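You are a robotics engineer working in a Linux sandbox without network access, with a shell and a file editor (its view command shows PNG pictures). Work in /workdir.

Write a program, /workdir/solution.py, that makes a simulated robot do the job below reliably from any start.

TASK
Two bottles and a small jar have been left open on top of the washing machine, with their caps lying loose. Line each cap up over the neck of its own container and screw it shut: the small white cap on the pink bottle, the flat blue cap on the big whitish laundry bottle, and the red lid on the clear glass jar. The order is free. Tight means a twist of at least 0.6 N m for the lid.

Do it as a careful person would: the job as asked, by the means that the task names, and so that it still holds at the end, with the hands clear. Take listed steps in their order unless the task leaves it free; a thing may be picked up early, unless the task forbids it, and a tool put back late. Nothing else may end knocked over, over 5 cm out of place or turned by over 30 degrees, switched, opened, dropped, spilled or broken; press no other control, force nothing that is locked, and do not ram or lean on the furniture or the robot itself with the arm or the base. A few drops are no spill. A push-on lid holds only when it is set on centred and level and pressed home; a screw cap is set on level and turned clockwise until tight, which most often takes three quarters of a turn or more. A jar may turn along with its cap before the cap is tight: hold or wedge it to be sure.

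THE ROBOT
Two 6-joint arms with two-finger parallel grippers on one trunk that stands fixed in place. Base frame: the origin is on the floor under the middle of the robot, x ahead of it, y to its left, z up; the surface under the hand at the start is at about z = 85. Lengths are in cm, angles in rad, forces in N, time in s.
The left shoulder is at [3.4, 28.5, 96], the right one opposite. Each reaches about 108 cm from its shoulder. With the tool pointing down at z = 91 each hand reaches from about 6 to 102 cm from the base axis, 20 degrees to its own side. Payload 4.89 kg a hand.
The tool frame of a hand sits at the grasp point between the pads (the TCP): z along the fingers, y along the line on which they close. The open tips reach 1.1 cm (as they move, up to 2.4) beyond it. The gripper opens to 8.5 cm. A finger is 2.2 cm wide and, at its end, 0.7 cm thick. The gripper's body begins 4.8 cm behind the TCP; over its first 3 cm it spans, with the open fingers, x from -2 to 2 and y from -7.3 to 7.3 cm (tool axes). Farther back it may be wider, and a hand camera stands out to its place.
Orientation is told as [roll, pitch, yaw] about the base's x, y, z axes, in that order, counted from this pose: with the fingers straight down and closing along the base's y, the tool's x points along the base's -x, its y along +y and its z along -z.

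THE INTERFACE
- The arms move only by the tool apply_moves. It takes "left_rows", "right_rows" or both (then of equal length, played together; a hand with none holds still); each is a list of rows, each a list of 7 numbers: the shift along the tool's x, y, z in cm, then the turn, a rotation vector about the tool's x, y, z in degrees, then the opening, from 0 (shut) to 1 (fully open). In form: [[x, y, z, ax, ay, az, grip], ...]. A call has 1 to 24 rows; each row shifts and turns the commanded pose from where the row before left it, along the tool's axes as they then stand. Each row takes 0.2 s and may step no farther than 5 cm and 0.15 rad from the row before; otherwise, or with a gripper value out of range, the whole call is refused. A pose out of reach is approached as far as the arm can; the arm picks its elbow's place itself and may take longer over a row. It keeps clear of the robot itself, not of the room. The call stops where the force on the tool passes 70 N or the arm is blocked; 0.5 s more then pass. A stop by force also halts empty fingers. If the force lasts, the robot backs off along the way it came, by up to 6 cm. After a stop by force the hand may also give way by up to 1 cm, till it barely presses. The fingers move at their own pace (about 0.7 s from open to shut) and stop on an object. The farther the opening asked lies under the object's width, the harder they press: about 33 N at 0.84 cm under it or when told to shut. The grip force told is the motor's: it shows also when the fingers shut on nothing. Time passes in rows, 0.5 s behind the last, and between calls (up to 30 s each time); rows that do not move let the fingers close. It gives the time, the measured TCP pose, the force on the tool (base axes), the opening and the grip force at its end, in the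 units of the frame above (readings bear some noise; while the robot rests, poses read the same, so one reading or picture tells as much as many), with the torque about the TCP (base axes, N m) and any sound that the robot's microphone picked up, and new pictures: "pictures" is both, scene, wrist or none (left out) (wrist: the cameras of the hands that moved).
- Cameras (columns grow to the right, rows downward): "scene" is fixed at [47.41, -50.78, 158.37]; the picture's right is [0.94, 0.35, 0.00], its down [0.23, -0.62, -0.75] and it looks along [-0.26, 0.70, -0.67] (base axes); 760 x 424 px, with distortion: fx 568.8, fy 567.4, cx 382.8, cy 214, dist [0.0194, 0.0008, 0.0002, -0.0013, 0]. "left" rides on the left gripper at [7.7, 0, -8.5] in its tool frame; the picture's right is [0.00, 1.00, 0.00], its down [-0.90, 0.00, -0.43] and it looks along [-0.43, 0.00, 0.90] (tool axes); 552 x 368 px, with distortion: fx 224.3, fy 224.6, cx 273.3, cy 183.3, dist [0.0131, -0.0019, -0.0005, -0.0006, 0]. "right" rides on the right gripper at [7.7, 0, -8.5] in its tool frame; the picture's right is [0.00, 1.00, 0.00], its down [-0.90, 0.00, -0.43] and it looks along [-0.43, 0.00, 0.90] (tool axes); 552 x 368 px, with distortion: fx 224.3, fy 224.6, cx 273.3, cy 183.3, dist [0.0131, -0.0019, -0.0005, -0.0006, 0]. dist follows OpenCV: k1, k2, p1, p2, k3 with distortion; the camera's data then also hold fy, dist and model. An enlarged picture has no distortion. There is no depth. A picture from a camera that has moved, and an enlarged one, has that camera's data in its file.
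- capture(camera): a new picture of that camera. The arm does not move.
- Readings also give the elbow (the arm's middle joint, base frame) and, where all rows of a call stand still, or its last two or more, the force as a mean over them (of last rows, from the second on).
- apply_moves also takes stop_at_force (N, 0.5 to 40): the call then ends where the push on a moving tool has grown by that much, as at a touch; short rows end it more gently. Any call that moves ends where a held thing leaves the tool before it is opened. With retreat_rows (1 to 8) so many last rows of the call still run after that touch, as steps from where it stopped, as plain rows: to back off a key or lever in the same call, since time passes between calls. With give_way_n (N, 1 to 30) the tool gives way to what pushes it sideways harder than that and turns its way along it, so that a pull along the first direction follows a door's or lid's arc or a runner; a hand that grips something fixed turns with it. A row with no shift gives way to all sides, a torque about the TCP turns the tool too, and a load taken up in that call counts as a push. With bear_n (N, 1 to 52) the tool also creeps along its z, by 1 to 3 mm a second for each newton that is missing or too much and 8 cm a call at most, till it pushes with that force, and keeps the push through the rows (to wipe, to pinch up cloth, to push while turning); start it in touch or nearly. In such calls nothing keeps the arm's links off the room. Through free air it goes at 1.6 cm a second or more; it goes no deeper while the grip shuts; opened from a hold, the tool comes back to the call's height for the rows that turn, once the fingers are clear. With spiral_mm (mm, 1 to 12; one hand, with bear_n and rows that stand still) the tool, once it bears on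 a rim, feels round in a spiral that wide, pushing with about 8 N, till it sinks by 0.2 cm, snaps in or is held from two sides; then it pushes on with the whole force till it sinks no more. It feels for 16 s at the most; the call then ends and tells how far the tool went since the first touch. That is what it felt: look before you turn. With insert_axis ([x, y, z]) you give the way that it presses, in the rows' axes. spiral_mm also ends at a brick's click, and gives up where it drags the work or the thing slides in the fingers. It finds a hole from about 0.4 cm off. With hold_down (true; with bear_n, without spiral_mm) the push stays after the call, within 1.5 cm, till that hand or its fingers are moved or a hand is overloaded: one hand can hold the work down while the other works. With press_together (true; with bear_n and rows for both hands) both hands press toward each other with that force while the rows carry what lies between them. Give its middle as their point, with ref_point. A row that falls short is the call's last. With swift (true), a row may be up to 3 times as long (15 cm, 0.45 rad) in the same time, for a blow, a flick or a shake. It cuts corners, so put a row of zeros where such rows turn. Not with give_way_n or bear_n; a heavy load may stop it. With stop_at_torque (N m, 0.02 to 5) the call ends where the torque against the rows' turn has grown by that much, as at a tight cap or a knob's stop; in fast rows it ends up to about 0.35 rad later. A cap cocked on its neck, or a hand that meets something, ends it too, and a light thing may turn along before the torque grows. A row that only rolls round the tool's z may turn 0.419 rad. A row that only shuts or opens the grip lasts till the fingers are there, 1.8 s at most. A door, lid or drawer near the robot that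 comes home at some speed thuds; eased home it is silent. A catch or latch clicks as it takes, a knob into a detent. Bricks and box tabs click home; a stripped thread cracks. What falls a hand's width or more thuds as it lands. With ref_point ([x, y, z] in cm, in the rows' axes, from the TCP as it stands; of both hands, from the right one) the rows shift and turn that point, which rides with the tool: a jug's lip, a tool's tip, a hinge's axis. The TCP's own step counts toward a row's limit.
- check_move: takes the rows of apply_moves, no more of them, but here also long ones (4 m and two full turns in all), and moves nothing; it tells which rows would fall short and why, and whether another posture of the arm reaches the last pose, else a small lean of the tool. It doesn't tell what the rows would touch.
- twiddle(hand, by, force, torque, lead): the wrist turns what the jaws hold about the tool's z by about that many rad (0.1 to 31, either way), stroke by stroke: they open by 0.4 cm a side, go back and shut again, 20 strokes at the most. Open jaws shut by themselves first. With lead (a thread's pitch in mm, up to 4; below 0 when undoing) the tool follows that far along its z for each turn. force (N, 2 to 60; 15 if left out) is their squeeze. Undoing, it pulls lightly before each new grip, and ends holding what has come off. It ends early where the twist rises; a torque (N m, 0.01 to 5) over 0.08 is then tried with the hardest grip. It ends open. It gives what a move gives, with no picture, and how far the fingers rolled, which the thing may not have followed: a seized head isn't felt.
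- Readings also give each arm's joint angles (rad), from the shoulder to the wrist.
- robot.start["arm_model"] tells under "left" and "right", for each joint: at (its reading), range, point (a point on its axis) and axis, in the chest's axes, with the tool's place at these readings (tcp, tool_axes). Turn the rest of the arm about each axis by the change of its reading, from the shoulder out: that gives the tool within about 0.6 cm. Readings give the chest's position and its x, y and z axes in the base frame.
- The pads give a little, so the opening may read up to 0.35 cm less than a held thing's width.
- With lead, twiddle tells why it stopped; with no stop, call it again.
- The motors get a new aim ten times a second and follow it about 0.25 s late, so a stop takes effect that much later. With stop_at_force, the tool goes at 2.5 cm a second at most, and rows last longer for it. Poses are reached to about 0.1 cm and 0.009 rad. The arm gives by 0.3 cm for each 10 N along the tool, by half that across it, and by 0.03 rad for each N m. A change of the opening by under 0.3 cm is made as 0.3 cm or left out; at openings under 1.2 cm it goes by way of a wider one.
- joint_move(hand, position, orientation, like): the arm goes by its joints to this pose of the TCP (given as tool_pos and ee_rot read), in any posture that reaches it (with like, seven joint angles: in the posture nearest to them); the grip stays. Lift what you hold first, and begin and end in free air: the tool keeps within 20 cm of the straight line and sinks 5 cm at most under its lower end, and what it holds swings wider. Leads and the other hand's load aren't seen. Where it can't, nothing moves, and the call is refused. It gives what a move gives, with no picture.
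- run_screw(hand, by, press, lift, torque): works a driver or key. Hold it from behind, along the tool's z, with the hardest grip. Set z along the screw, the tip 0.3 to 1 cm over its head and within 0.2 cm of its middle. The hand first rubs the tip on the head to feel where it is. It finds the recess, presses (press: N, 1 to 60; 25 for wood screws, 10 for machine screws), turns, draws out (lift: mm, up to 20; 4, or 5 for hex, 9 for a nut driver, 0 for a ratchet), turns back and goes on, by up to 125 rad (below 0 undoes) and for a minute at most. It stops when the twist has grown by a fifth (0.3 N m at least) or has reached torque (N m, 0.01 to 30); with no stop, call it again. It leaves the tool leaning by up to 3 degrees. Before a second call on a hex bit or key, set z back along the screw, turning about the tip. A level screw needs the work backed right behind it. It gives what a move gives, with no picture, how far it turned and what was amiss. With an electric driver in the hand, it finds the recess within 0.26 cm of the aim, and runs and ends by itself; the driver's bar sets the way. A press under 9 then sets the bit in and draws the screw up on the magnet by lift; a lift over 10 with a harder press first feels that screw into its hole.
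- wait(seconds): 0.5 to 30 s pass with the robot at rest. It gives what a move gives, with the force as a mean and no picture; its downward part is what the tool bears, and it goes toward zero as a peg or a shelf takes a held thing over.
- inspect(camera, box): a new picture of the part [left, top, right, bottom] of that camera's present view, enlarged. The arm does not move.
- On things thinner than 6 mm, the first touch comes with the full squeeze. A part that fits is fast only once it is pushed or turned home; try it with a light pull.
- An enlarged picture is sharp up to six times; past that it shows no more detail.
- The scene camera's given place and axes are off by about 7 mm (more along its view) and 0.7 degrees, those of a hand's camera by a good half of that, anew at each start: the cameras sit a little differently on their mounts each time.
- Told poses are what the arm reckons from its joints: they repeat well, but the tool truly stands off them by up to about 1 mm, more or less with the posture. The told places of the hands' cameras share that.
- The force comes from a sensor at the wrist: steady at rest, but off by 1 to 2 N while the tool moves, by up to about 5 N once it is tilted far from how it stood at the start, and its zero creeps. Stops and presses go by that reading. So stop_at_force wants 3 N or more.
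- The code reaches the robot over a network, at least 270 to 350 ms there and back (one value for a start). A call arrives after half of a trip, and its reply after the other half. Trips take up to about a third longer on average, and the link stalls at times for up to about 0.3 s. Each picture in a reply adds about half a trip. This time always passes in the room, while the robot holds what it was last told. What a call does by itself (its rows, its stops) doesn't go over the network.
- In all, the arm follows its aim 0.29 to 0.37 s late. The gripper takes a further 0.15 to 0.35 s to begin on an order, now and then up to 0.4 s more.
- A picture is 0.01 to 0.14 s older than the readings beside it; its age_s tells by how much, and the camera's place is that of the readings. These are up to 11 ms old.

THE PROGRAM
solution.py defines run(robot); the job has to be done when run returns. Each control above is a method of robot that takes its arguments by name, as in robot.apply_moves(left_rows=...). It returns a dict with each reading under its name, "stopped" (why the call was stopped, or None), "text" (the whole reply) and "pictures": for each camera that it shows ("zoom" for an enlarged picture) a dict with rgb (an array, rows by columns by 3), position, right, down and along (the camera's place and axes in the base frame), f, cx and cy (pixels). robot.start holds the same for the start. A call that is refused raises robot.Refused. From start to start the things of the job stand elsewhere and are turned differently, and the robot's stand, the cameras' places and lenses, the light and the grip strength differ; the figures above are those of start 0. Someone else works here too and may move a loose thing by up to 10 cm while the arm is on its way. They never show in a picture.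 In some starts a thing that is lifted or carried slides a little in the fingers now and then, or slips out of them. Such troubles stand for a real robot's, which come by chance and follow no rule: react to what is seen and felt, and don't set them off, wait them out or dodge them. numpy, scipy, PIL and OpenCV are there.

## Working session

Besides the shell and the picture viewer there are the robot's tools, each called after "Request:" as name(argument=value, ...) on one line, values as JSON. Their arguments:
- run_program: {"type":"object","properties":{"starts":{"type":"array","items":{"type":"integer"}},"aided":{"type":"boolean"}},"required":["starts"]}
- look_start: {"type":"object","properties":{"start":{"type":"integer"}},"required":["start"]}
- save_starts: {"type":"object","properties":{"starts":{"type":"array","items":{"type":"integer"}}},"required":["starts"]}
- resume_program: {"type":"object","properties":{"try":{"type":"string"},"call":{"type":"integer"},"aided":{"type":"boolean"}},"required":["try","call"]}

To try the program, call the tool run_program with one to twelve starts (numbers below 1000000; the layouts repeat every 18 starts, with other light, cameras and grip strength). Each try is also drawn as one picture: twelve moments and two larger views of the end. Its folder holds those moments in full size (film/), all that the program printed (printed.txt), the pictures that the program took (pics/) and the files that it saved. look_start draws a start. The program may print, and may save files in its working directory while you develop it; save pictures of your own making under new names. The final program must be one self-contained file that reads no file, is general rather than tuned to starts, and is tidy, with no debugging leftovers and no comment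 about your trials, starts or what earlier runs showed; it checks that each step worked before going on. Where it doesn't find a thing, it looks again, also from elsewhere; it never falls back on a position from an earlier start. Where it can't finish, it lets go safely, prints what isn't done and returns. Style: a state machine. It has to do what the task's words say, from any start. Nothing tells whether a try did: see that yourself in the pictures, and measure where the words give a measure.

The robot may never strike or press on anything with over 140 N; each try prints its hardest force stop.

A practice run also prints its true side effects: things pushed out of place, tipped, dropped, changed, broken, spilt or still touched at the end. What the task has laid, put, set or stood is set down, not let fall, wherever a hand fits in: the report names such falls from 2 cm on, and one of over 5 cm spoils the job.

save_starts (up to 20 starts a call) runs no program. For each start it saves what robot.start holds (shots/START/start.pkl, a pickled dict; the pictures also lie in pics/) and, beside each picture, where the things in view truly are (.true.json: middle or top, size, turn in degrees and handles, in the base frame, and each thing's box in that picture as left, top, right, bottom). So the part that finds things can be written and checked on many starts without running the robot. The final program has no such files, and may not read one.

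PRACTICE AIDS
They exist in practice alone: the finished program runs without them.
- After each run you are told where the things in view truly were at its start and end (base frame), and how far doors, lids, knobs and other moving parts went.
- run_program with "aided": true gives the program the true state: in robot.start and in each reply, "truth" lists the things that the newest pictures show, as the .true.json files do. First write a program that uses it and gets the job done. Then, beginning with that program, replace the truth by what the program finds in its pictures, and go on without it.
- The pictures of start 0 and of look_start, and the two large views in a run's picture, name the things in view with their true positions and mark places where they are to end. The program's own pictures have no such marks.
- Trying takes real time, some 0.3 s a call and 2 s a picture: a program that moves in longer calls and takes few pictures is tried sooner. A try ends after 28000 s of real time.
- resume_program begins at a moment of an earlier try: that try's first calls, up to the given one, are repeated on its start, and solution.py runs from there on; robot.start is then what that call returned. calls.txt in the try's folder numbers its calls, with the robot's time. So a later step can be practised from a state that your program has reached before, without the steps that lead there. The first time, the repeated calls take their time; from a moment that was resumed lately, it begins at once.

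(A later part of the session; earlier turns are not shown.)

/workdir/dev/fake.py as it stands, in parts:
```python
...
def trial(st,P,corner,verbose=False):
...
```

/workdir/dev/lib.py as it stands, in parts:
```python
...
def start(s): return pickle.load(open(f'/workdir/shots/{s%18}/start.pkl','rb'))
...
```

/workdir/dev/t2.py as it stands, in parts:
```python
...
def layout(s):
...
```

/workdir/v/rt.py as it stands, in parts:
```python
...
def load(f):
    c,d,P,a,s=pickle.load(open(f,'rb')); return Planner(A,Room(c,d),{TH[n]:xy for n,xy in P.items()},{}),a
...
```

Request:
run_program(starts=[112,113,114,115,116,117])

```text
start 112: the program ran to its end; ended at 694 s after 418 calls; force stops 0; side effects: none; picture: runs/031_start112/film.png
truly, at the start (base frame, cm): polish remover bottle middle [46.4, 22.4, 92.4], turned 28.0 degrees; laundry liquid bottle middle [60.3, -1.9, 94.9], turned 67.0 degrees; blend jar middle [59.9, 13.9, 88.0], turned -148.0 degrees; fabric rinse bottle middle [67.4, 25.8, 141.2], turned -91.0 degrees; fabric rinse bottle middle [67.3, 36.6, 141.2], turned -91.0 degrees; hand towel middle [61.5, 53.3, 115.2], its own corners [[51.1, 52.0, 103.3], [72.0, 51.3, 104.3], [70.9, 55.2, 103.7], [50.6, 53.9, 104.8]], 8% lying open; wash powder box middle [67.9, 7.9, 140.5], turned -89.0 degrees; wash powder box middle [67.9, -10.6, 140.5], turned -89.0 degrees; lid middle [47.3, 13.0, 85.8], turned -90.0 degrees; stain soak bottle middle [66.7, -27.8, 139.7], turned -82.0 degrees; lid middle [47.3, -2.0, 85.8], turned -90.0 degrees; lid middle [46.3, -15.0, 85.6], turned -90.0 degrees; stain soak bottle middle [66.9, -37.8, 139.7], turned -85.0 degrees; washing machine soap drawer middle [33.7, 25.5, 77.0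], slid to 0.0 (shut 0.0, open 20.0)
truly, at the end (base frame, cm): polish remover bottle middle [46.4, 22.3, 92.4], turned 28.0 degrees; laundry liquid bottle middle [60.2, -1.8, 94.9], turned 68.0 degrees; blend jar middle [59.6, 13.7, 88.0], turned -151.0 degrees; lid middle [46.4, 22.3, 99.3], turned 23.0 degrees; fabric rinse bottle middle [67.4, 25.8, 141.2], turned -91.0 degrees; fabric rinse bottle middle [67.3, 36.6, 141.2], turned -91.0 degrees; stain soak bottle middle [66.7, -27.8, 139.7], turned -82.0 degrees; wash powder box middle [67.9, 7.9, 140.5], turned -89.0 degrees; stain soak bottle middle [66.9, -37.8, 139.7], turned -85.0 degrees; hand towel middle [61.5, 53.3, 115.2], its own corners [[51.1, 52.0, 103.3], [72.0, 51.3, 104.3], [70.9, 55.2, 103.7], [50.6, 53.9, 104.8]], 8% lying open; stain soak bottle middle [66.5, -48.6, 139.7], turned -79.0 degrees; lid middle [60.2, -1.8, 104.3], turned -113.0 degrees; wash powder box middle [67.9, -10.6, 140.5], turned -89.0 degrees; lid middle [59.6, 13.7, 90.7], turned -3.0 degrees
truly, parts that move: washing machine soap drawer slides from 0 (shut) to 200 (open) mm: 0 at the start, 0 to 0 on the way, 0 at the end; washing machine program dial turns from 0 (shut) to 315 (open) degrees: 0 at the start, 0 to 0 on the way, 0 at the end
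The blue cap is tight, at 1.29 N m.
The white cap is tight, at 0.82 N m.
The red lid is tight, at 0.84 N m.

start 113: the program ran to its end; ended at 566 s after 324 calls; force stops 0; side effects: none; picture: runs/031_start113/film.png
truly, at the start (base frame, cm): polish remover bottle middle [63.1, 27.5, 92.4], turned -71.0 degrees; laundry liquid bottle middle [58.8, -5.0, 94.9], turned 111.0 degrees; blend jar middle [53.5, 8.1, 88.0], turned 92.0 degrees; wash powder box middle [67.9, 12.9, 140.5], turned -89.0 degrees; hand towel middle [61.5, 58.3, 115.2], its own corners [[51.1, 57.0, 103.3], [72.0, 56.3, 104.3], [70.9, 60.2, 103.7], [50.6, 58.9, 104.8]], 8% lying open; wash powder box middle [67.9, -5.6, 140.5], turned -89.0 degrees; stain soak bottle middle [66.7, -22.8, 139.7], turned -82.0 degrees; lid middle [45.1, 18.0, 85.8], turned -90.0 degrees; lid middle [44.1, -10.0, 85.6], turned -90.0 degrees; stain soak bottle middle [66.9, -32.8, 139.7], turned -85.0 degrees; lid middle [45.1, 3.0, 85.8], turned -90.0 degrees
truly, at the end (base frame, cm): polish remover bottle middle [62.9, 27.4, 92.4], turned -77.0 degrees; laundry liquid bottle middle [58.8, -4.8, 94.9], turned 104.0 degrees; blend jar middle [53.6, 8.0, 88.0], turned 91.0 degrees; wash powder box middle [67.9, 12.9, 140.5], turned -89.0 degrees; stain soak bottle middle [66.9, -32.8, 139.7], turned -85.0 degrees; stain soak bottle middle [66.7, -22.8, 139.7], turned -82.0 degrees; lid middle [62.9, 27.4, 99.3], turned -4.0 degrees; lid middle [58.8, -4.8, 104.3], turned -69.0 degrees; hand towel middle [61.5, 58.3, 115.2], its own corners [[51.1, 57.0, 103.3], [72.0, 56.3, 104.3], [70.9, 60.2, 103.7], [50.6, 58.9, 104.8]], 8% lying open; lid middle [53.6, 8.0, 90.7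], turned -1.0 degrees; used towel middle [49.1, -49.1, 85.3], its own corners [[32.2, -34.7, 85.3], [34.6, -64.8, 85.4], [65.0, -63.0, 85.3], [62.5, -32.8, 85.4]], 100% lying open; wash powder box middle [67.9, -5.6, 140.5], turned -89.0 degrees
truly, parts that move: washing machine program dial turns from 0 (shut) to 315 (open) degrees: 0 at the start, 0 to 0 on the way, 0 at the end; washing machine soap drawer slides from 0 (shut) to 200 (open) mm: 0 at the start, 0 to 0 on the way, 0 at the end
The blue cap is tight, at 1.51 N m.
The white cap is tight, at 0.78 N m.
The red lid is tight, at 1.14 N m.

start 114: the program ran to its end; ended at 567 s after 342 calls; force stops 0; side effects: none; picture: runs/031_start114/film.png
truly, at the start (base frame, cm): polish remover bottle middle [49.9, 26.8, 92.4], turned 146.0 degrees; laundry liquid bottle middle [59.4, -0.2, 94.9], turned 78.0 degrees; blend jar middle [52.2, 11.3, 88.0], turned 43.0 degrees; fabric rinse bottle middle [67.4, 30.8, 141.2], turned -91.0 degrees; fabric rinse bottle middle [67.3, 41.6, 141.2], turned -91.0 degrees; wash powder box middle [67.9, 12.9, 140.5], turned -89.0 degrees; wash powder box middle [67.9, -5.6, 140.5], turned -89.0 degrees; stain soak bottle middle [66.7, -22.8, 139.7], turned -82.0 degrees; fabric rinse bottle middle [67.5, 52.5, 141.2], turned -92.0 degrees; hand towel middle [61.5, 58.3, 115.2], its own corners [[51.1, 57.0, 103.3], [72.0, 56.3, 104.3], [70.9, 60.2, 103.7], [50.6, 58.9, 104.8]], 8% lying open; stain soak bottle middle [66.9, -32.8, 139.7], turned -85.0 degrees; lid middle [37.0, -14.8, 85.6], turned -90.0 degrees; lid middle [38.0, -1.8, 85.8], turned -90.0 degrees; dosing cup middle [70.0, -8.0, 88.0], turned -90.0 degrees; lid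 middle [38.0, 13.2, 85.8], turned -90.0 degrees; stain soak bottle middle [66.5, -43.6, 139.7], turned -79.0 degrees
truly, at the end (base frame, cm): polish remover bottle middle [49.9, 26.7, 92.4], turned 143.0 degrees; laundry liquid bottle middle [59.1, -0.3, 94.9], turned 82.0 degrees; blend jar middle [52.1, 11.3, 88.0], turned 43.0 degrees; fabric rinse bottle middle [67.4, 30.8, 141.2], turned -91.0 degrees; lid middle [49.9, 26.7, 99.3], turned -2.0 degrees; wash powder box middle [67.9, 12.9, 140.5], turned -89.0 degrees; fabric rinse bottle middle [67.3, 41.6, 141.2], turned -91.0 degrees; stain soak bottle middle [66.9, -32.8, 139.7], turned -85.0 degrees; stain soak bottle middle [66.7, -22.8, 139.7], turned -82.0 degrees; stain soak bottle middle [66.5, -43.6, 139.7], turned -79.0 degrees; fabric rinse bottle middle [67.5, 52.5, 141.2], turned -92.0 degrees; lid middle [59.1, -0.3, 104.3], turned -59.0 degrees; hand towel middle [61.5, 58.3, 115.2], its own corners [[51.1, 57.0, 103.3], [72.0, 56.3, 104.3], [70.9, 60.2, 103.7], [50.6, 58.9, 104.8]], 8% lying open; lid middle [52.1, 11.3, 90.7], turned 4.0 degrees; used towel middle [49.1, -49.1, 85.3], its own corners [[32.2, -34.7, 85.3], [34.6, -64.8, 85.4], [65.0, -63.0, 85.3], [62.5, -32.8, 85.4]], 100% lying open; wash powder box middle [67.9, -5.6, 140.5], turned -89.0 degrees
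truly, parts that move: washing machine program dial turns from 0 (shut) to 315 (open) degrees: 0 at the start, 0 to 0 on the way, 0 at the end; tumble dryer water tank slides from 0 (shut) to 200 (open) mm: 0 at the start, 0 to 0 on the way, 0 at the end; washing machine soap drawer slides from 0 (shut) to 200 (open) mm: 0 at the start, 0 to 0 on the way, 0 at the end; tumble dryer program dial turns from 0 (shut) to 315 (open) degrees: 0 at the start, 0 to 0 on the way, 0 at the end
The blue cap is tight, at 1.20 N m.
The white cap is tight, at 0.67 N m.
The red lid is tight, at 1.07 N m.

start 115: the program ran to its end; ended at 928 s after 542 calls; force stops 0; side effects: none; picture: runs/031_start115/film.png
truly, at the start (base frame, cm): polish remover bottle middle [47.2, 21.7, 92.4], turned -100.0 degrees; laundry liquid bottle middle [53.1, -1.7, 94.9], turned -73.0 degrees; blend jar middle [63.7, 18.6, 88.0], turned -84.0 degrees; hand towel middle [61.5, 53.3, 115.2], its own corners [[51.1, 52.0, 103.3], [72.0, 51.3, 104.3], [70.9, 55.2, 103.7], [50.6, 53.9, 104.8]], 8% lying open; wash powder box middle [67.9, -10.6, 140.5], turned -89.0 degrees; wash powder box middle [67.9, 7.9, 140.5], turned -89.0 degrees; lid middle [37.0, -11.7, 85.6], turned -90.0 degrees; lid middle [38.0, 1.3, 85.8], turned -90.0 degrees; lid middle [38.0, 16.3, 85.8], turned -90.0 degrees
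truly, at the end (base frame, cm): polish remover bottle middle [47.1, 22.0, 92.4], turned -94.0 degrees; laundry liquid bottle middle [53.1, -1.6, 94.9], turned -75.0 degrees; blend jar middle [63.5, 18.5, 88.0], turned -86.0 degrees; lid middle [47.1, 22.0, 99.3], turned -166.0 degrees; wash powder box middle [67.9, 7.9, 140.5], turned -89.0 degrees; hand towel middle [61.5, 53.3, 115.2], its own corners [[51.1, 52.0, 103.3], [72.0, 51.3, 104.3], [70.9, 55.2, 103.7], [50.6, 53.9, 104.8]], 8% lying open; lid middle [53.1, -1.6, 104.3], turned 14.0 degrees; wash powder box middle [67.9, -10.6, 140.5], turned -89.0 degrees; lid middle [63.5, 18.5, 90.7], turned -1.0 degrees
truly, parts that move: washing machine program dial turns from 0 (shut) to 315 (open) degrees: 0 at the start, 0 to 0 on the way, 0 at the end; washing machine soap drawer slides from 0 (shut) to 200 (open) mm: 0 at the start, 0 to 0 on the way, 0 at the end; tumble dryer water tank slides from 0 (shut) to 200 (open) mm: 0 at the start, 0 to 0 on the way, 0 at the end
The blue cap is tight, at 1.38 N m.
line_up: what the right hand held has slipped out
fetch: the white cap lies upside down
The white cap is tight, at 0.86 N m.
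The red lid is tight, at 0.90 N m.

start 116: the program ran to its end; ended at 1077 s after 611 calls; force stops 0; side effects: none; picture: runs/031_start116/film.png
truly, at the start (base frame, cm): polish remover bottle middle [63.3, 7.7, 92.4], turned -76.0 degrees; laundry liquid bottle middle [53.6, -5.5, 94.9], turned 33.0 degrees; blend jar middle [65.0, -1.1, 88.0], turned 75.0 degrees; wash powder box middle [67.9, -10.6, 140.5], turned -89.0 degrees; wash powder box middle [67.9, 7.9, 140.5], turned -89.0 degrees; stain soak bottle middle [66.7, -27.8, 139.7], turned -82.0 degrees; lid middle [41.6, -15.0, 85.6], turned -90.0 degrees; stain soak bottle middle [66.9, -37.8, 139.7], turned -85.0 degrees; lid middle [42.6, -2.0, 85.8], turned -90.0 degrees; lid middle [42.6, 13.0, 85.8], turned -90.0 degrees
truly, at the end (base frame, cm): polish remover bottle middle [63.2, 7.6, 92.4], turned -44.0 degrees; laundry liquid bottle middle [53.7, -5.5, 94.9], turned 37.0 degrees; blend jar middle [65.0, -1.1, 88.0], turned 75.0 degrees; stain soak bottle middle [66.7, -27.8, 139.7], turned -82.0 degrees; lid middle [53.7, -5.5, 104.3], turned -63.0 degrees; wash powder box middle [67.9, 7.9, 140.5], turned -89.0 degrees; stain soak bottle middle [66.9, -37.8, 139.7], turned -85.0 degrees; hand towel middle [61.5, 53.3, 115.2], its own corners [[51.1, 52.0, 103.3], [72.0, 51.3, 104.3], [70.9, 55.2, 103.7], [50.6, 53.9, 104.8]], 8% lying open; lid middle [41.6, -15.0, 85.6], turned -90.0 degrees; lid middle [63.2, 7.6, 99.3], turned 25.0 degrees; wash powder box middle [67.9, -10.6, 140.5], turned -89.0 degrees
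truly, parts that move: washing machine program dial turns from 0 (shut) to 315 (open) degrees: 0 at the start, 0 to 0 on the way, 0 at the end; washing machine soap drawer slides from 0 (shut) to 200 (open) mm: 0 at the start, 0 to 0 on the way, 0 at the end; tumble dryer water tank slides from 0 (shut) to 200 (open) mm: 0 at the start, 0 to 0 on the way, 0 at the end
The blue cap is tight, at 1.27 N m.
The white cap is tight, at 0.66 N m.
Not done: the red lid is not screwed tight on the jar.

start 117: the program ran to its end; ended at 512 s after 324 calls; force stops 0; side effects: none; picture: runs/031_start117/film.png
truly, at the start (base frame, cm): polish remover bottle middle [46.0, 28.7, 92.4], turned 45.0 degrees; laundry liquid bottle middle [47.1, -2.8, 94.9], turned -78.0 degrees; blend jar middle [49.8, 10.4, 88.0], turned -92.0 degrees; stain soak bottle middle [66.7, -22.8, 139.7], turned -82.0 degrees; hand towel middle [61.5, 58.3, 115.2], its own corners [[51.1, 57.0, 103.3], [72.0, 56.3, 104.3], [70.9, 60.2, 103.7], [50.6, 58.9, 104.8]], 8% lying open; lid middle [38.0, -3.1, 85.8], turned -90.0 degrees; lid middle [37.0, -16.1, 85.6], turned -90.0 degrees; stain soak bottle middle [66.9, -32.8, 139.7], turned -85.0 degrees; lid middle [38.0, 11.9, 85.8], turned -90.0 degrees
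truly, at the end (base frame, cm): polish remover bottle middle [46.0, 28.7, 92.4], turned 44.0 degrees; laundry liquid bottle middle [47.2, -2.7, 94.9], turned -76.0 degrees; blend jar middle [49.7, 10.6, 88.0], turned -97.0 degrees; lid middle [46.0, 28.7, 99.3], turned 0.0 degrees; wash powder box middle [67.9, 12.9, 140.5], turned -89.0 degrees; lid middle [47.2, -2.7, 104.3], turned -1.0 degrees; stain soak bottle middle [66.9, -32.8, 139.7], turned -85.0 degrees; stain soak bottle middle [66.7, -22.8, 139.7], turned -82.0 degrees; hand towel middle [61.5, 58.3, 115.2], its own corners [[51.1, 57.0, 103.3], [72.0, 56.3, 104.3], [70.9, 60.2, 103.7], [50.6, 58.9, 104.8]], 8% lying open; lid middle [49.7, 10.6, 90.7], turned -3.0 degrees; used towel middle [49.1, -49.1, 85.3], its own corners [[32.2, -34.7, 85.3], [34.6, -64.8, 85.4], [65.0, -63.0, 85.3], [62.5, -32.8, 85.4]], 100% lying open; wash powder box middle [67.9, -5.6, 140.5], turned -89.0 degrees
truly, parts that move: washing machine power button slides from 0 (shut) to 2 (open) mm: -0 at the start, -0 to -0 on the way, -0 at the end; washing machine start button slides from 0 (shut) to 2 (open) mm: -0 at the start, -0 to -0 on the way, -0 at the end; washing machine program dial turns from 0 (shut) to 315 (open) degrees: 0 at the start, 0 to 0 on the way, 0 at the end; tumble dryer water tank slides from 0 (shut) to 200 (open) mm: 0 at the start, 0 to 0 on the way, 0 at the end; washing machine soap drawer slides from 0 (shut) to 200 (open) mm: 0 at the start, 0 to 0 on the way, 0 at the end; tumble dryer program dial turns from 0 (shut) to 315 (open) degrees: 0 at the start, 0 to 0 on the way, 0 at the end; washing machine drum turns from 0 (shut) to 120 (open) degrees: 0 at the start, 0 to 0 on the way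, 0 at the end; washing machine door turns from 0 (shut) to 130 (open) degrees: 0 at the start, 0 to 0 on the way, 0 at the end
The blue cap is tight, at 1.40 N m.
The red lid is tight, at 0.90 N m.
The white cap is tight, at 0.88 N m.
```

View /workdir/runs/031_start116/film.png

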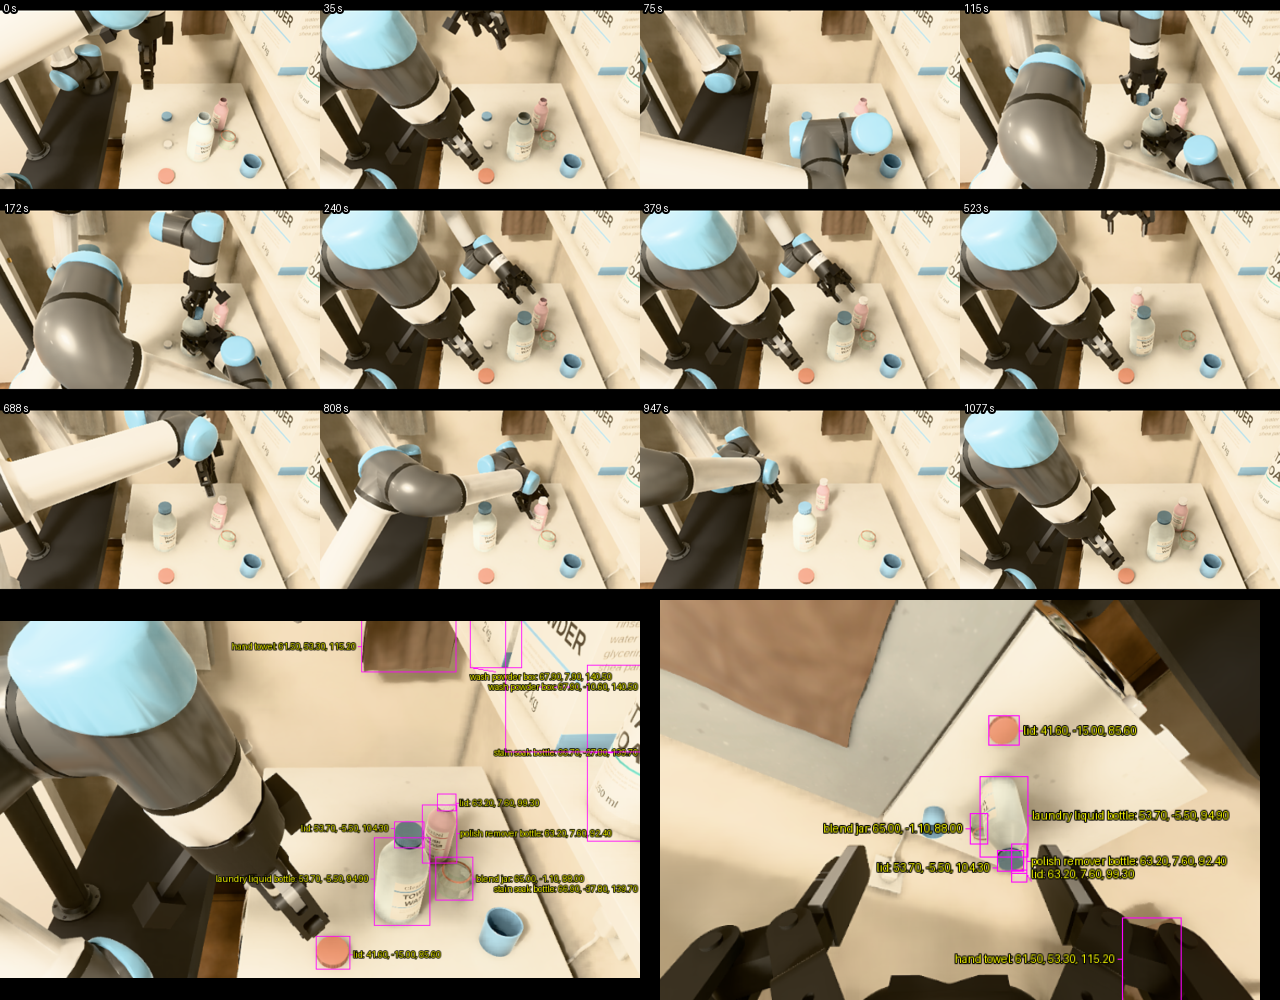

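```bash
cd /workdir; ls runs/031_start116 runs/031_start116/pics | head -20; ls runs/031_start116/pics | wc -l; grep -h "^  t=\|   {'" runs/023_start26/log.txt | cut -c1-220; sed -n 75,140p dev/fake.py | cut -c1-280; cat dev/pic.py
```

```text
runs/031_start116:
calls.txt
film
film.png
pics
printed.txt
solution.py

runs/031_start116/pics:
000_left.json
000_left.png
000_right.json
000_right.png
000_scene.json
000_scene.png
005_right.json
005_right.png
006_zoom.json
006_zoom.png
007_zoom.json
440
   {'laund': [53.52, -5.59], 'pink ': [63.23, 7.58], 'jar': [64.86, -1.2], 'blue ': [42.52, 12.96], 'white': [42.5, -2.05], 'red l': [41.46, -15.06], 'dosin': [69.84, -13.08]} [ 25.75 -23.25] {'left': [0.51, 0.21, -0.15,
  t=63 #65 cap laund r az68 dip20 [53.5 -5.6]->[50.5 -5.6] [128, -202] cpu=3
   {'laund': [53.59, -5.78], 'pink ': [63.09, 7.58], 'jar': [64.78, -1.36], 'white': [42.51, -2.12], 'red l': [41.49, -15.15], 'dosin': [69.79, -13.23]} [ 25.75 -23.25] {'left': [0.51, 0.21, -0.15, -0.25, 0.36, -0.15], '
  t=217 #143 cap pink  l az-45 dip30 [63.1  7.6]->[49.1  7.6] [202, -128] cpu=1
   {'laund': [53.61, -5.75], 'pink ': [62.95, 7.7], 'jar': [64.81, -1.31], 'red l': [41.49, -15.14], 'dosin': [69.8, -13.22]} [ 25.75 -23.25] {'left': [0.51, 0.21, -0.15, -0.25, 0.36, -0.15], 'right': [0.3, 0.1, 0.45, -0
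  t=353 #212 shift pink  r az-60 dip30 [62.9  7.7]->[46.  13.9] [] cpu=1
   {'laund': [53.63, -5.71], 'pink ': [46.0, 13.96], 'jar': [64.83, -1.2], 'red l': [41.48, -15.13], 'dosin': [69.79, -13.21]} [ 25.75 -23.25] {'left': [0.51, 0.21, -0.15, -0.25, 0.36, -0.15], 'right': [0.3, 0.1, 0.45, -
  t=435 #257 shift laund r az-8 dip30 [53.6 -5.7]->[47.1 -3.3] [] cpu=8
   {'laund': [46.99, -3.33], 'pink ': [45.91, 14.03], 'jar': [64.85, -1.32], 'red l': [41.5, -15.14], 'dosin': [69.81, -13.24]} [ 25.75 -23.25] {'left': [0.51, 0.21, -0.15, -0.25, 0.36, -0.15], 'right': [0.3, 0.1, 0.45, 
  t=491 #291 shift laund l az-30 dip30 [47.  -3.3]->[37.6  0.1] [] cpu=7
   {'laund': [37.59, 0.13], 'pink ': [46.0, 13.96], 'jar': [64.85, -1.32], 'red l': [41.49, -15.16], 'dosin': [69.8, -13.23]} [ 25.75 -23.25] {'left': [0.51, 0.21, -0.15, -0.25, 0.36, -0.15], 'right': [0.3, 0.1, 0.45, -0
  t=572 #332 shift jar r az82 dip65u [64.9 -1.3]->[51.7 -6.1] [] cpu=5
   {'laund': [37.6, 0.19], 'pink ': [45.99, 13.95], 'jar': [61.4, -6.15], 'red l': [41.5, -15.11], 'dosin': [69.82, -13.19]} [ 25.75 -23.25] {'left': [0.51, 0.21, -0.15, -0.25, 0.36, -0.15], 'right': [0.3, 0.1, 0.45, -0.
  t=642 #375 cap jar l az-112 dip24u [61.4 -6.2]->[53.   0.9] [98, 38] cpu=1
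   {'laund': [37.6, 0.13], 'pink ': [46.03, 13.93], 'jar': [61.3, -6.37], 'dosin': [69.81, -13.25]} [ 25.75 -23.25] {'left': [0.51, 0.21, -0.15, -0.25, 0.36, -0.15], 'right': [0.3, 0.1, 0.45, -0.15, -0.01, -0.03]}
  t=804 #460 shift pink  l az-15 dip30 [46.  13.9]->[63.1  7.6] [] cpu=0
   {'laund': [37.6, 0.18], 'pink ': [62.82, 7.59], 'jar': [61.27, -6.31], 'dosin': [69.79, -13.2]} [ 25.75 -23.25] {'left': [0.51, 0.21, -0.15, -0.25, 0.36, -0.15], 'right': [0.3, 0.1, 0.45, -0.15, -0.01, -0.03]}
  t=862 #494 shift laund l az-30 dip30 [37.6  0.2]->[52.8 -4.9] [] cpu=0
   {'laund': [53.04, -4.88], 'pink ': [62.83, 7.57], 'jar': [61.27, -6.31], 'dosin': [69.79, -13.21]} [ 25.75 -23.25] {'left': [0.51, 0.21, -0.15, -0.25, 0.36, -0.15], 'right': [0.3, 0.1, 0.45, -0.15, -0.01, -0.03]}
        t=thing_of(mark)
        if t and apart(F.P[t],guess)<reach and visible(hand,t,mark): return types.SimpleNamespace(xy=F.P[t]+rng.normal(0,.03,2),ray=F.P[t].copy(),cover=1,scale=1,direction=unit(at_height(F.P[t],mark.height)-E.camera(hand).position))
    def close_up(hand,*point,span=0):
        F.pics+=1; F.t+=.6; return types.SimpleNamespace(find=lambda *a:sighting(hand,*a),find_close=lambda *a:sighting(hand,*a),shows_hollow=lambda s:False,position=E.camera(hand).position,cast=lambda ray,h:ray)
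    def overview(hand):
        F.pics+=1; F.t+=.6
        return types.SimpleNamespace(hand=hand,correct=lambda e:0,seen=[t for t in F.P if E.faces(hand,at_height(F.P[t],t.mark.height+F.z[t]))])
    E.close_up=close_up; E.overview=overview; E.calibrate=lambda g:log.append('cal'+''.join(str(len(x)) for x in g))
    g=globals(); g['find_room']=lambda v:Room(corner); g['likely_places']=lambda views,mark:[F.P[thing_of(mark)]] if any(thing_of(mark) in v.seen for v in views) else []
    for stt in State:
        n=stt.name.lower()
        if hasattr(C,n):
            def wrap(f=getattr(C,n),n=n):
                C.cur=CUR[0]=n; r=f()
                if n=='choose' and C.plan: log.append(fmt(C.plan,C.places))
                return r
            setattr(C,n,wrap)
    g['MOST_TROUBLES']=4; t=time.time(); C.run()
    return f"{len(C.tight)} t={F.t:.0f} calls={F.calls} pics={F.pics} worst={F.worst} off={max(apart(F.P[q],P[q]) for q in (JAR,PINK_BOTTLE,LAUNDRY_BOTTLE)):.1f} cpu={time.time()-t:.0f}"+(' '+' | '.join(log) if verbose or len(C.tight)<3 else ' '+log[0]+' n=%d'%(len(log)-1))
def random_layout(seed):
    rng=np.random.default_rng(seed); off=np.array([rng.choice([0,0,0,5]),rng.choice([-5,0,5])]); c=np.array([26,-18])+off
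    while True:
        x=rng.uniform(30,48.5); y=rng.uniform(-6,5)
        P={DOSING_CUP:np.array([70.,-8])+off,RED_LID:np.array([max(x-1,c[0]+3),y-10]),WHITE_CAP:np.array([max(x,c[0]+4),y+3]),BLUE_CAP:np.array([max(x,c[0]+4),y+18])}
        P[LAUNDRY_BOTTLE]=rng.uniform([46,-13],[61,5]); P[JAR]=rng.uniform([43,-1],[65,21]); P[PINK_BOTTLE]=rng.uniform([43,8],[65,32])
        if seed%2:
            t=list(P)[rng.integers(1,7)]; P[t]=P[t]+rng.uniform(4,10)*ring(36)[rng.integers(36),:2]
        if all(apart(P[a],P[b])>a.radius+b.radius+(2 if min(a.height,b.height)<2 else 3) for a in P for b in P if a!=b) and all(Room(c).on_top(P[a],2) for a in P): return P,c
if __name__=='__main__':
    for s in map(int,[a for a in sys.argv[1:] if a!='v']):
        st=pickle.load(open(f'shots/{s%18}/start.pkl','rb')); CUR[1]=s
        P,c=layout(s) if s<18 else random_layout(s)
        print(s,trial(st,P,c,'v' in sys.argv),flush=True)
"""pic.py rundir out.png cols call... : montage of the pictures of these calls"""
import sys,glob,re,subprocess
d=sys.argv[1]; calls=[int(m[1]) for l in open(d+'/log.txt') for m in [re.match(r'  #(\d+) (inspect|capture)',l)] if m]
files=sorted((f for f in glob.glob(d+'/pics/*.png') if '/000_' not in f),key=lambda f:int(f.split('/')[-1].split('_')[0]))
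M=dict(zip(calls,files))
if __name__=='__main__': subprocess.run(['python3','/workdir/dev/mont.py',sys.argv[2],sys.argv[3]]+[M[int(c)] for c in sys.argv[4:]]); print(len(calls),len(files))
```

```bash
cd /workdir; nproc; cat > dev/j1.py <<'E'
import sys
argv=sys.argv[1:]; sys.argv=['x']
exec(open('dev/fake.py').read().split("if __name__=='__main__'")[0])
L=int(argv[0])
for seed in map(int,argv[1:]):
    rng=np.random.default_rng(seed)
    st=pickle.load(open(f'shots/{L}/start.pkl','rb')); P,c=layout(L); CUR[1]=L
    d=rng.normal(0,0.12,2)
    P={t:xy+d+rng.normal(0,0.08,2) for t,xy in P.items()}; c=c+0.25*rng.choice([-1,0,0,1],2)
    print(L,seed,c,trial(st,P,c,True),flush=True)
E
export OMP_NUM_THREADS=1 OPENBLAS_NUM_THREADS=1
(timeout 560 python dev/j1.py 8 0 1 2 3 | grep -v "is tight" > v/o1.txt) & (timeout 560 python dev/j1.py 8 4 5 6 7 | grep -v "is tight" > v/o2.txt); wait; cat v/o1.txt v/o2.txt | cut -c1-900
```

```text
2
8 0 [ 25.8 -22.8] 3 t=728 calls=307 pics=128 worst=(1.18, 'run_down') off=0.1 cpu=44 cal4545535 | CAP laun r az30 d20 [-3.  0.] s330 | CAP pink l az-45 d30 [-14.   0.] s330 | shift pink r az-60 d30 [-16.9   6.2] | shift laun r az-8 d30 [-6.6  2.4] | shift laun l az-30 d30 [-9.4  3.4] | shift jar r az82 d65u [-13.2  -4.8] | CAP jar l az-135 d24u  s60 | shift jar r az82 d65u [13.2  4.8] | shift pink r az-60 d30 [16.9 -6.1] | shift laun l az-30 d30 [16.  -5.8]
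8 1 [ 26.2 -23.2] 3 t=748 calls=323 pics=128 worst=(1.18, 'run_down') off=0.1 cpu=51 cal4545535 | CAP laun r az112 d10 [-2.3  1.9] s330 | CAP pink l az-45 d30 [-14.   0.] s330 | shift pink r az-60 d30 [-16.9   6.2] | shift laun r az-8 d30 [-6.6  2.4] | shift laun l az-30 d30 [-9.4  3.4] | shift jar r az82 d65u [-13.2  -4.8] | CAP jar l az-135 d24u  s60 | shift jar r az82 d65u [13.2  4.8] | shift pink r az-60 d30 [16.9 -6.1] | shift laun l az-30 d30 [16.  -5.8]
8 2 [ 26.2 -22.8] 3 t=786 calls=344 pics=133 worst=(1.18, 'run_down') off=0.1 cpu=53 cal4545535 | CAP laun r az22 d20 [-2.8  1. ] s330 | CAP pink l az-45 d30 [-14.   0.] s330 | shift pink r az-60 d30 [-16.9   6.2] | shift laun r az-8 d30 [-6.6  2.4] | shift laun l az-38 d30 [-6.6  2.4] | shift jar r az90 d65u [-13.2  -4.8] | CAP jar l az-135 d24u [-0.5 -3. ] s60 | shift jar r az90 d65u [13.2  4.8] | shift pink r az-52 d40 [16.9 -6.1] | shift laun l az-45 d30 [13.2 -4.8]
8 3 [ 26.2 -23. ] 3 t=728 calls=312 pics=128 worst=(1.18, 'run_down') off=0.1 cpu=50 cal4545535 | CAP laun r az30 d20 [-3.  0.] s330 | CAP pink l az-45 d30 [-14.   0.] s330 | shift pink r az-60 d30 [-16.9   6.2] | shift laun r az-8 d30 [-6.6  2.4] | shift laun l az-30 d30 [-9.4  3.4] | shift jar r az82 d65u [-13.2  -4.8] | CAP jar l az-135 d24u  s60 | shift jar r az82 d65u [13.2  4.8] | shift pink r az-60 d30 [16.9 -6.1] | shift laun l az-30 d30 [16.  -5.8]
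8 4 [ 26.  -22.8] 3 t=721 calls=307 pics=128 worst=(1.18, 'run_down') off=0.1 cpu=44 cal4545535 | CAP laun r az82 d20 [-2.3  1.9] s330 | CAP pink l az-45 d30 [-14.   0.] s330 | shift pink r az-60 d30 [-16.9   6.2] | shift laun r az-8 d30 [-6.6  2.4] | shift laun l az-30 d30 [-9.4  3.4] | shift jar r az82 d65u [-13.2  -4.8] | CAP jar l az-135 d24u  s60 | shift jar r az82 d65u [13.2  4.8] | shift pink r az-60 d30 [16.9 -6.1] | shift laun l az-30 d30 [16.  -5.8]
8 5 [ 25.8 -23. ] 3 t=734 calls=317 pics=128 worst=(1.18, 'run_down') off=0.1 cpu=49 cal4545535 | CAP laun r az52 d20 [-3.  0.] s330 | CAP pink l az-45 d30 [-14.   0.] s330 | shift pink r az-60 d30 [-16.9   6.2] | shift laun r az-8 d30 [-6.6  2.4] | shift laun l az-30 d30 [-9.4  3.4] | shift jar r az82 d65u [-13.2  -4.8] | CAP jar l az-135 d24u  s60 | shift jar r az82 d65u [13.2  4.8] | shift pink r az-60 d30 [16.9 -6.1] | shift laun l az-30 d30 [16.  -5.8]
8 6 [ 26.  -22.8] 3 t=780 calls=334 pics=133 worst=(1.02, 'tighten') off=0.1 cpu=54 cal4545535 | CAP laun r az30 d20 [-3.  0.] s330 | CAP pink l az-45 d30 [-14.   0.] s330 | shift pink r az-60 d30 [-16.9   6.2] | shift laun r az-8 d30 [-6.6  2.4] | shift laun l az-38 d30 [-6.6  2.4] | shift jar r az90 d65u [-13.2  -4.8] | CAP jar l az-128 d24u  s105 | shift jar r az90 d65u [13.2  4.8] | shift pink r az-52 d40 [16.9 -6.1] | shift laun l az-45 d30 [13.2 -4.8]
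8 7 [ 26.  -22.8] 3 t=709 calls=296 pics=128 worst=(1.18, 'run_down') off=0.1 cpu=48 cal4545535 | CAP laun r az8 d20 [-3.  0.] s330 | CAP pink l az-45 d30 [-14.   0.] s330 | shift pink r az-60 d30 [-16.9   6.2] | shift laun r az-8 d30 [-6.6  2.4] | shift laun l az-30 d30 [-9.4  3.4] | shift jar r az82 d65u [-13.2  -4.8] | CAP jar l az-135 d24u  s60 | shift jar r az82 d65u [13.2  4.8] | shift pink r az-60 d30 [16.9 -6.1] | shift laun l az-30 d30 [16.  -5.8]
```

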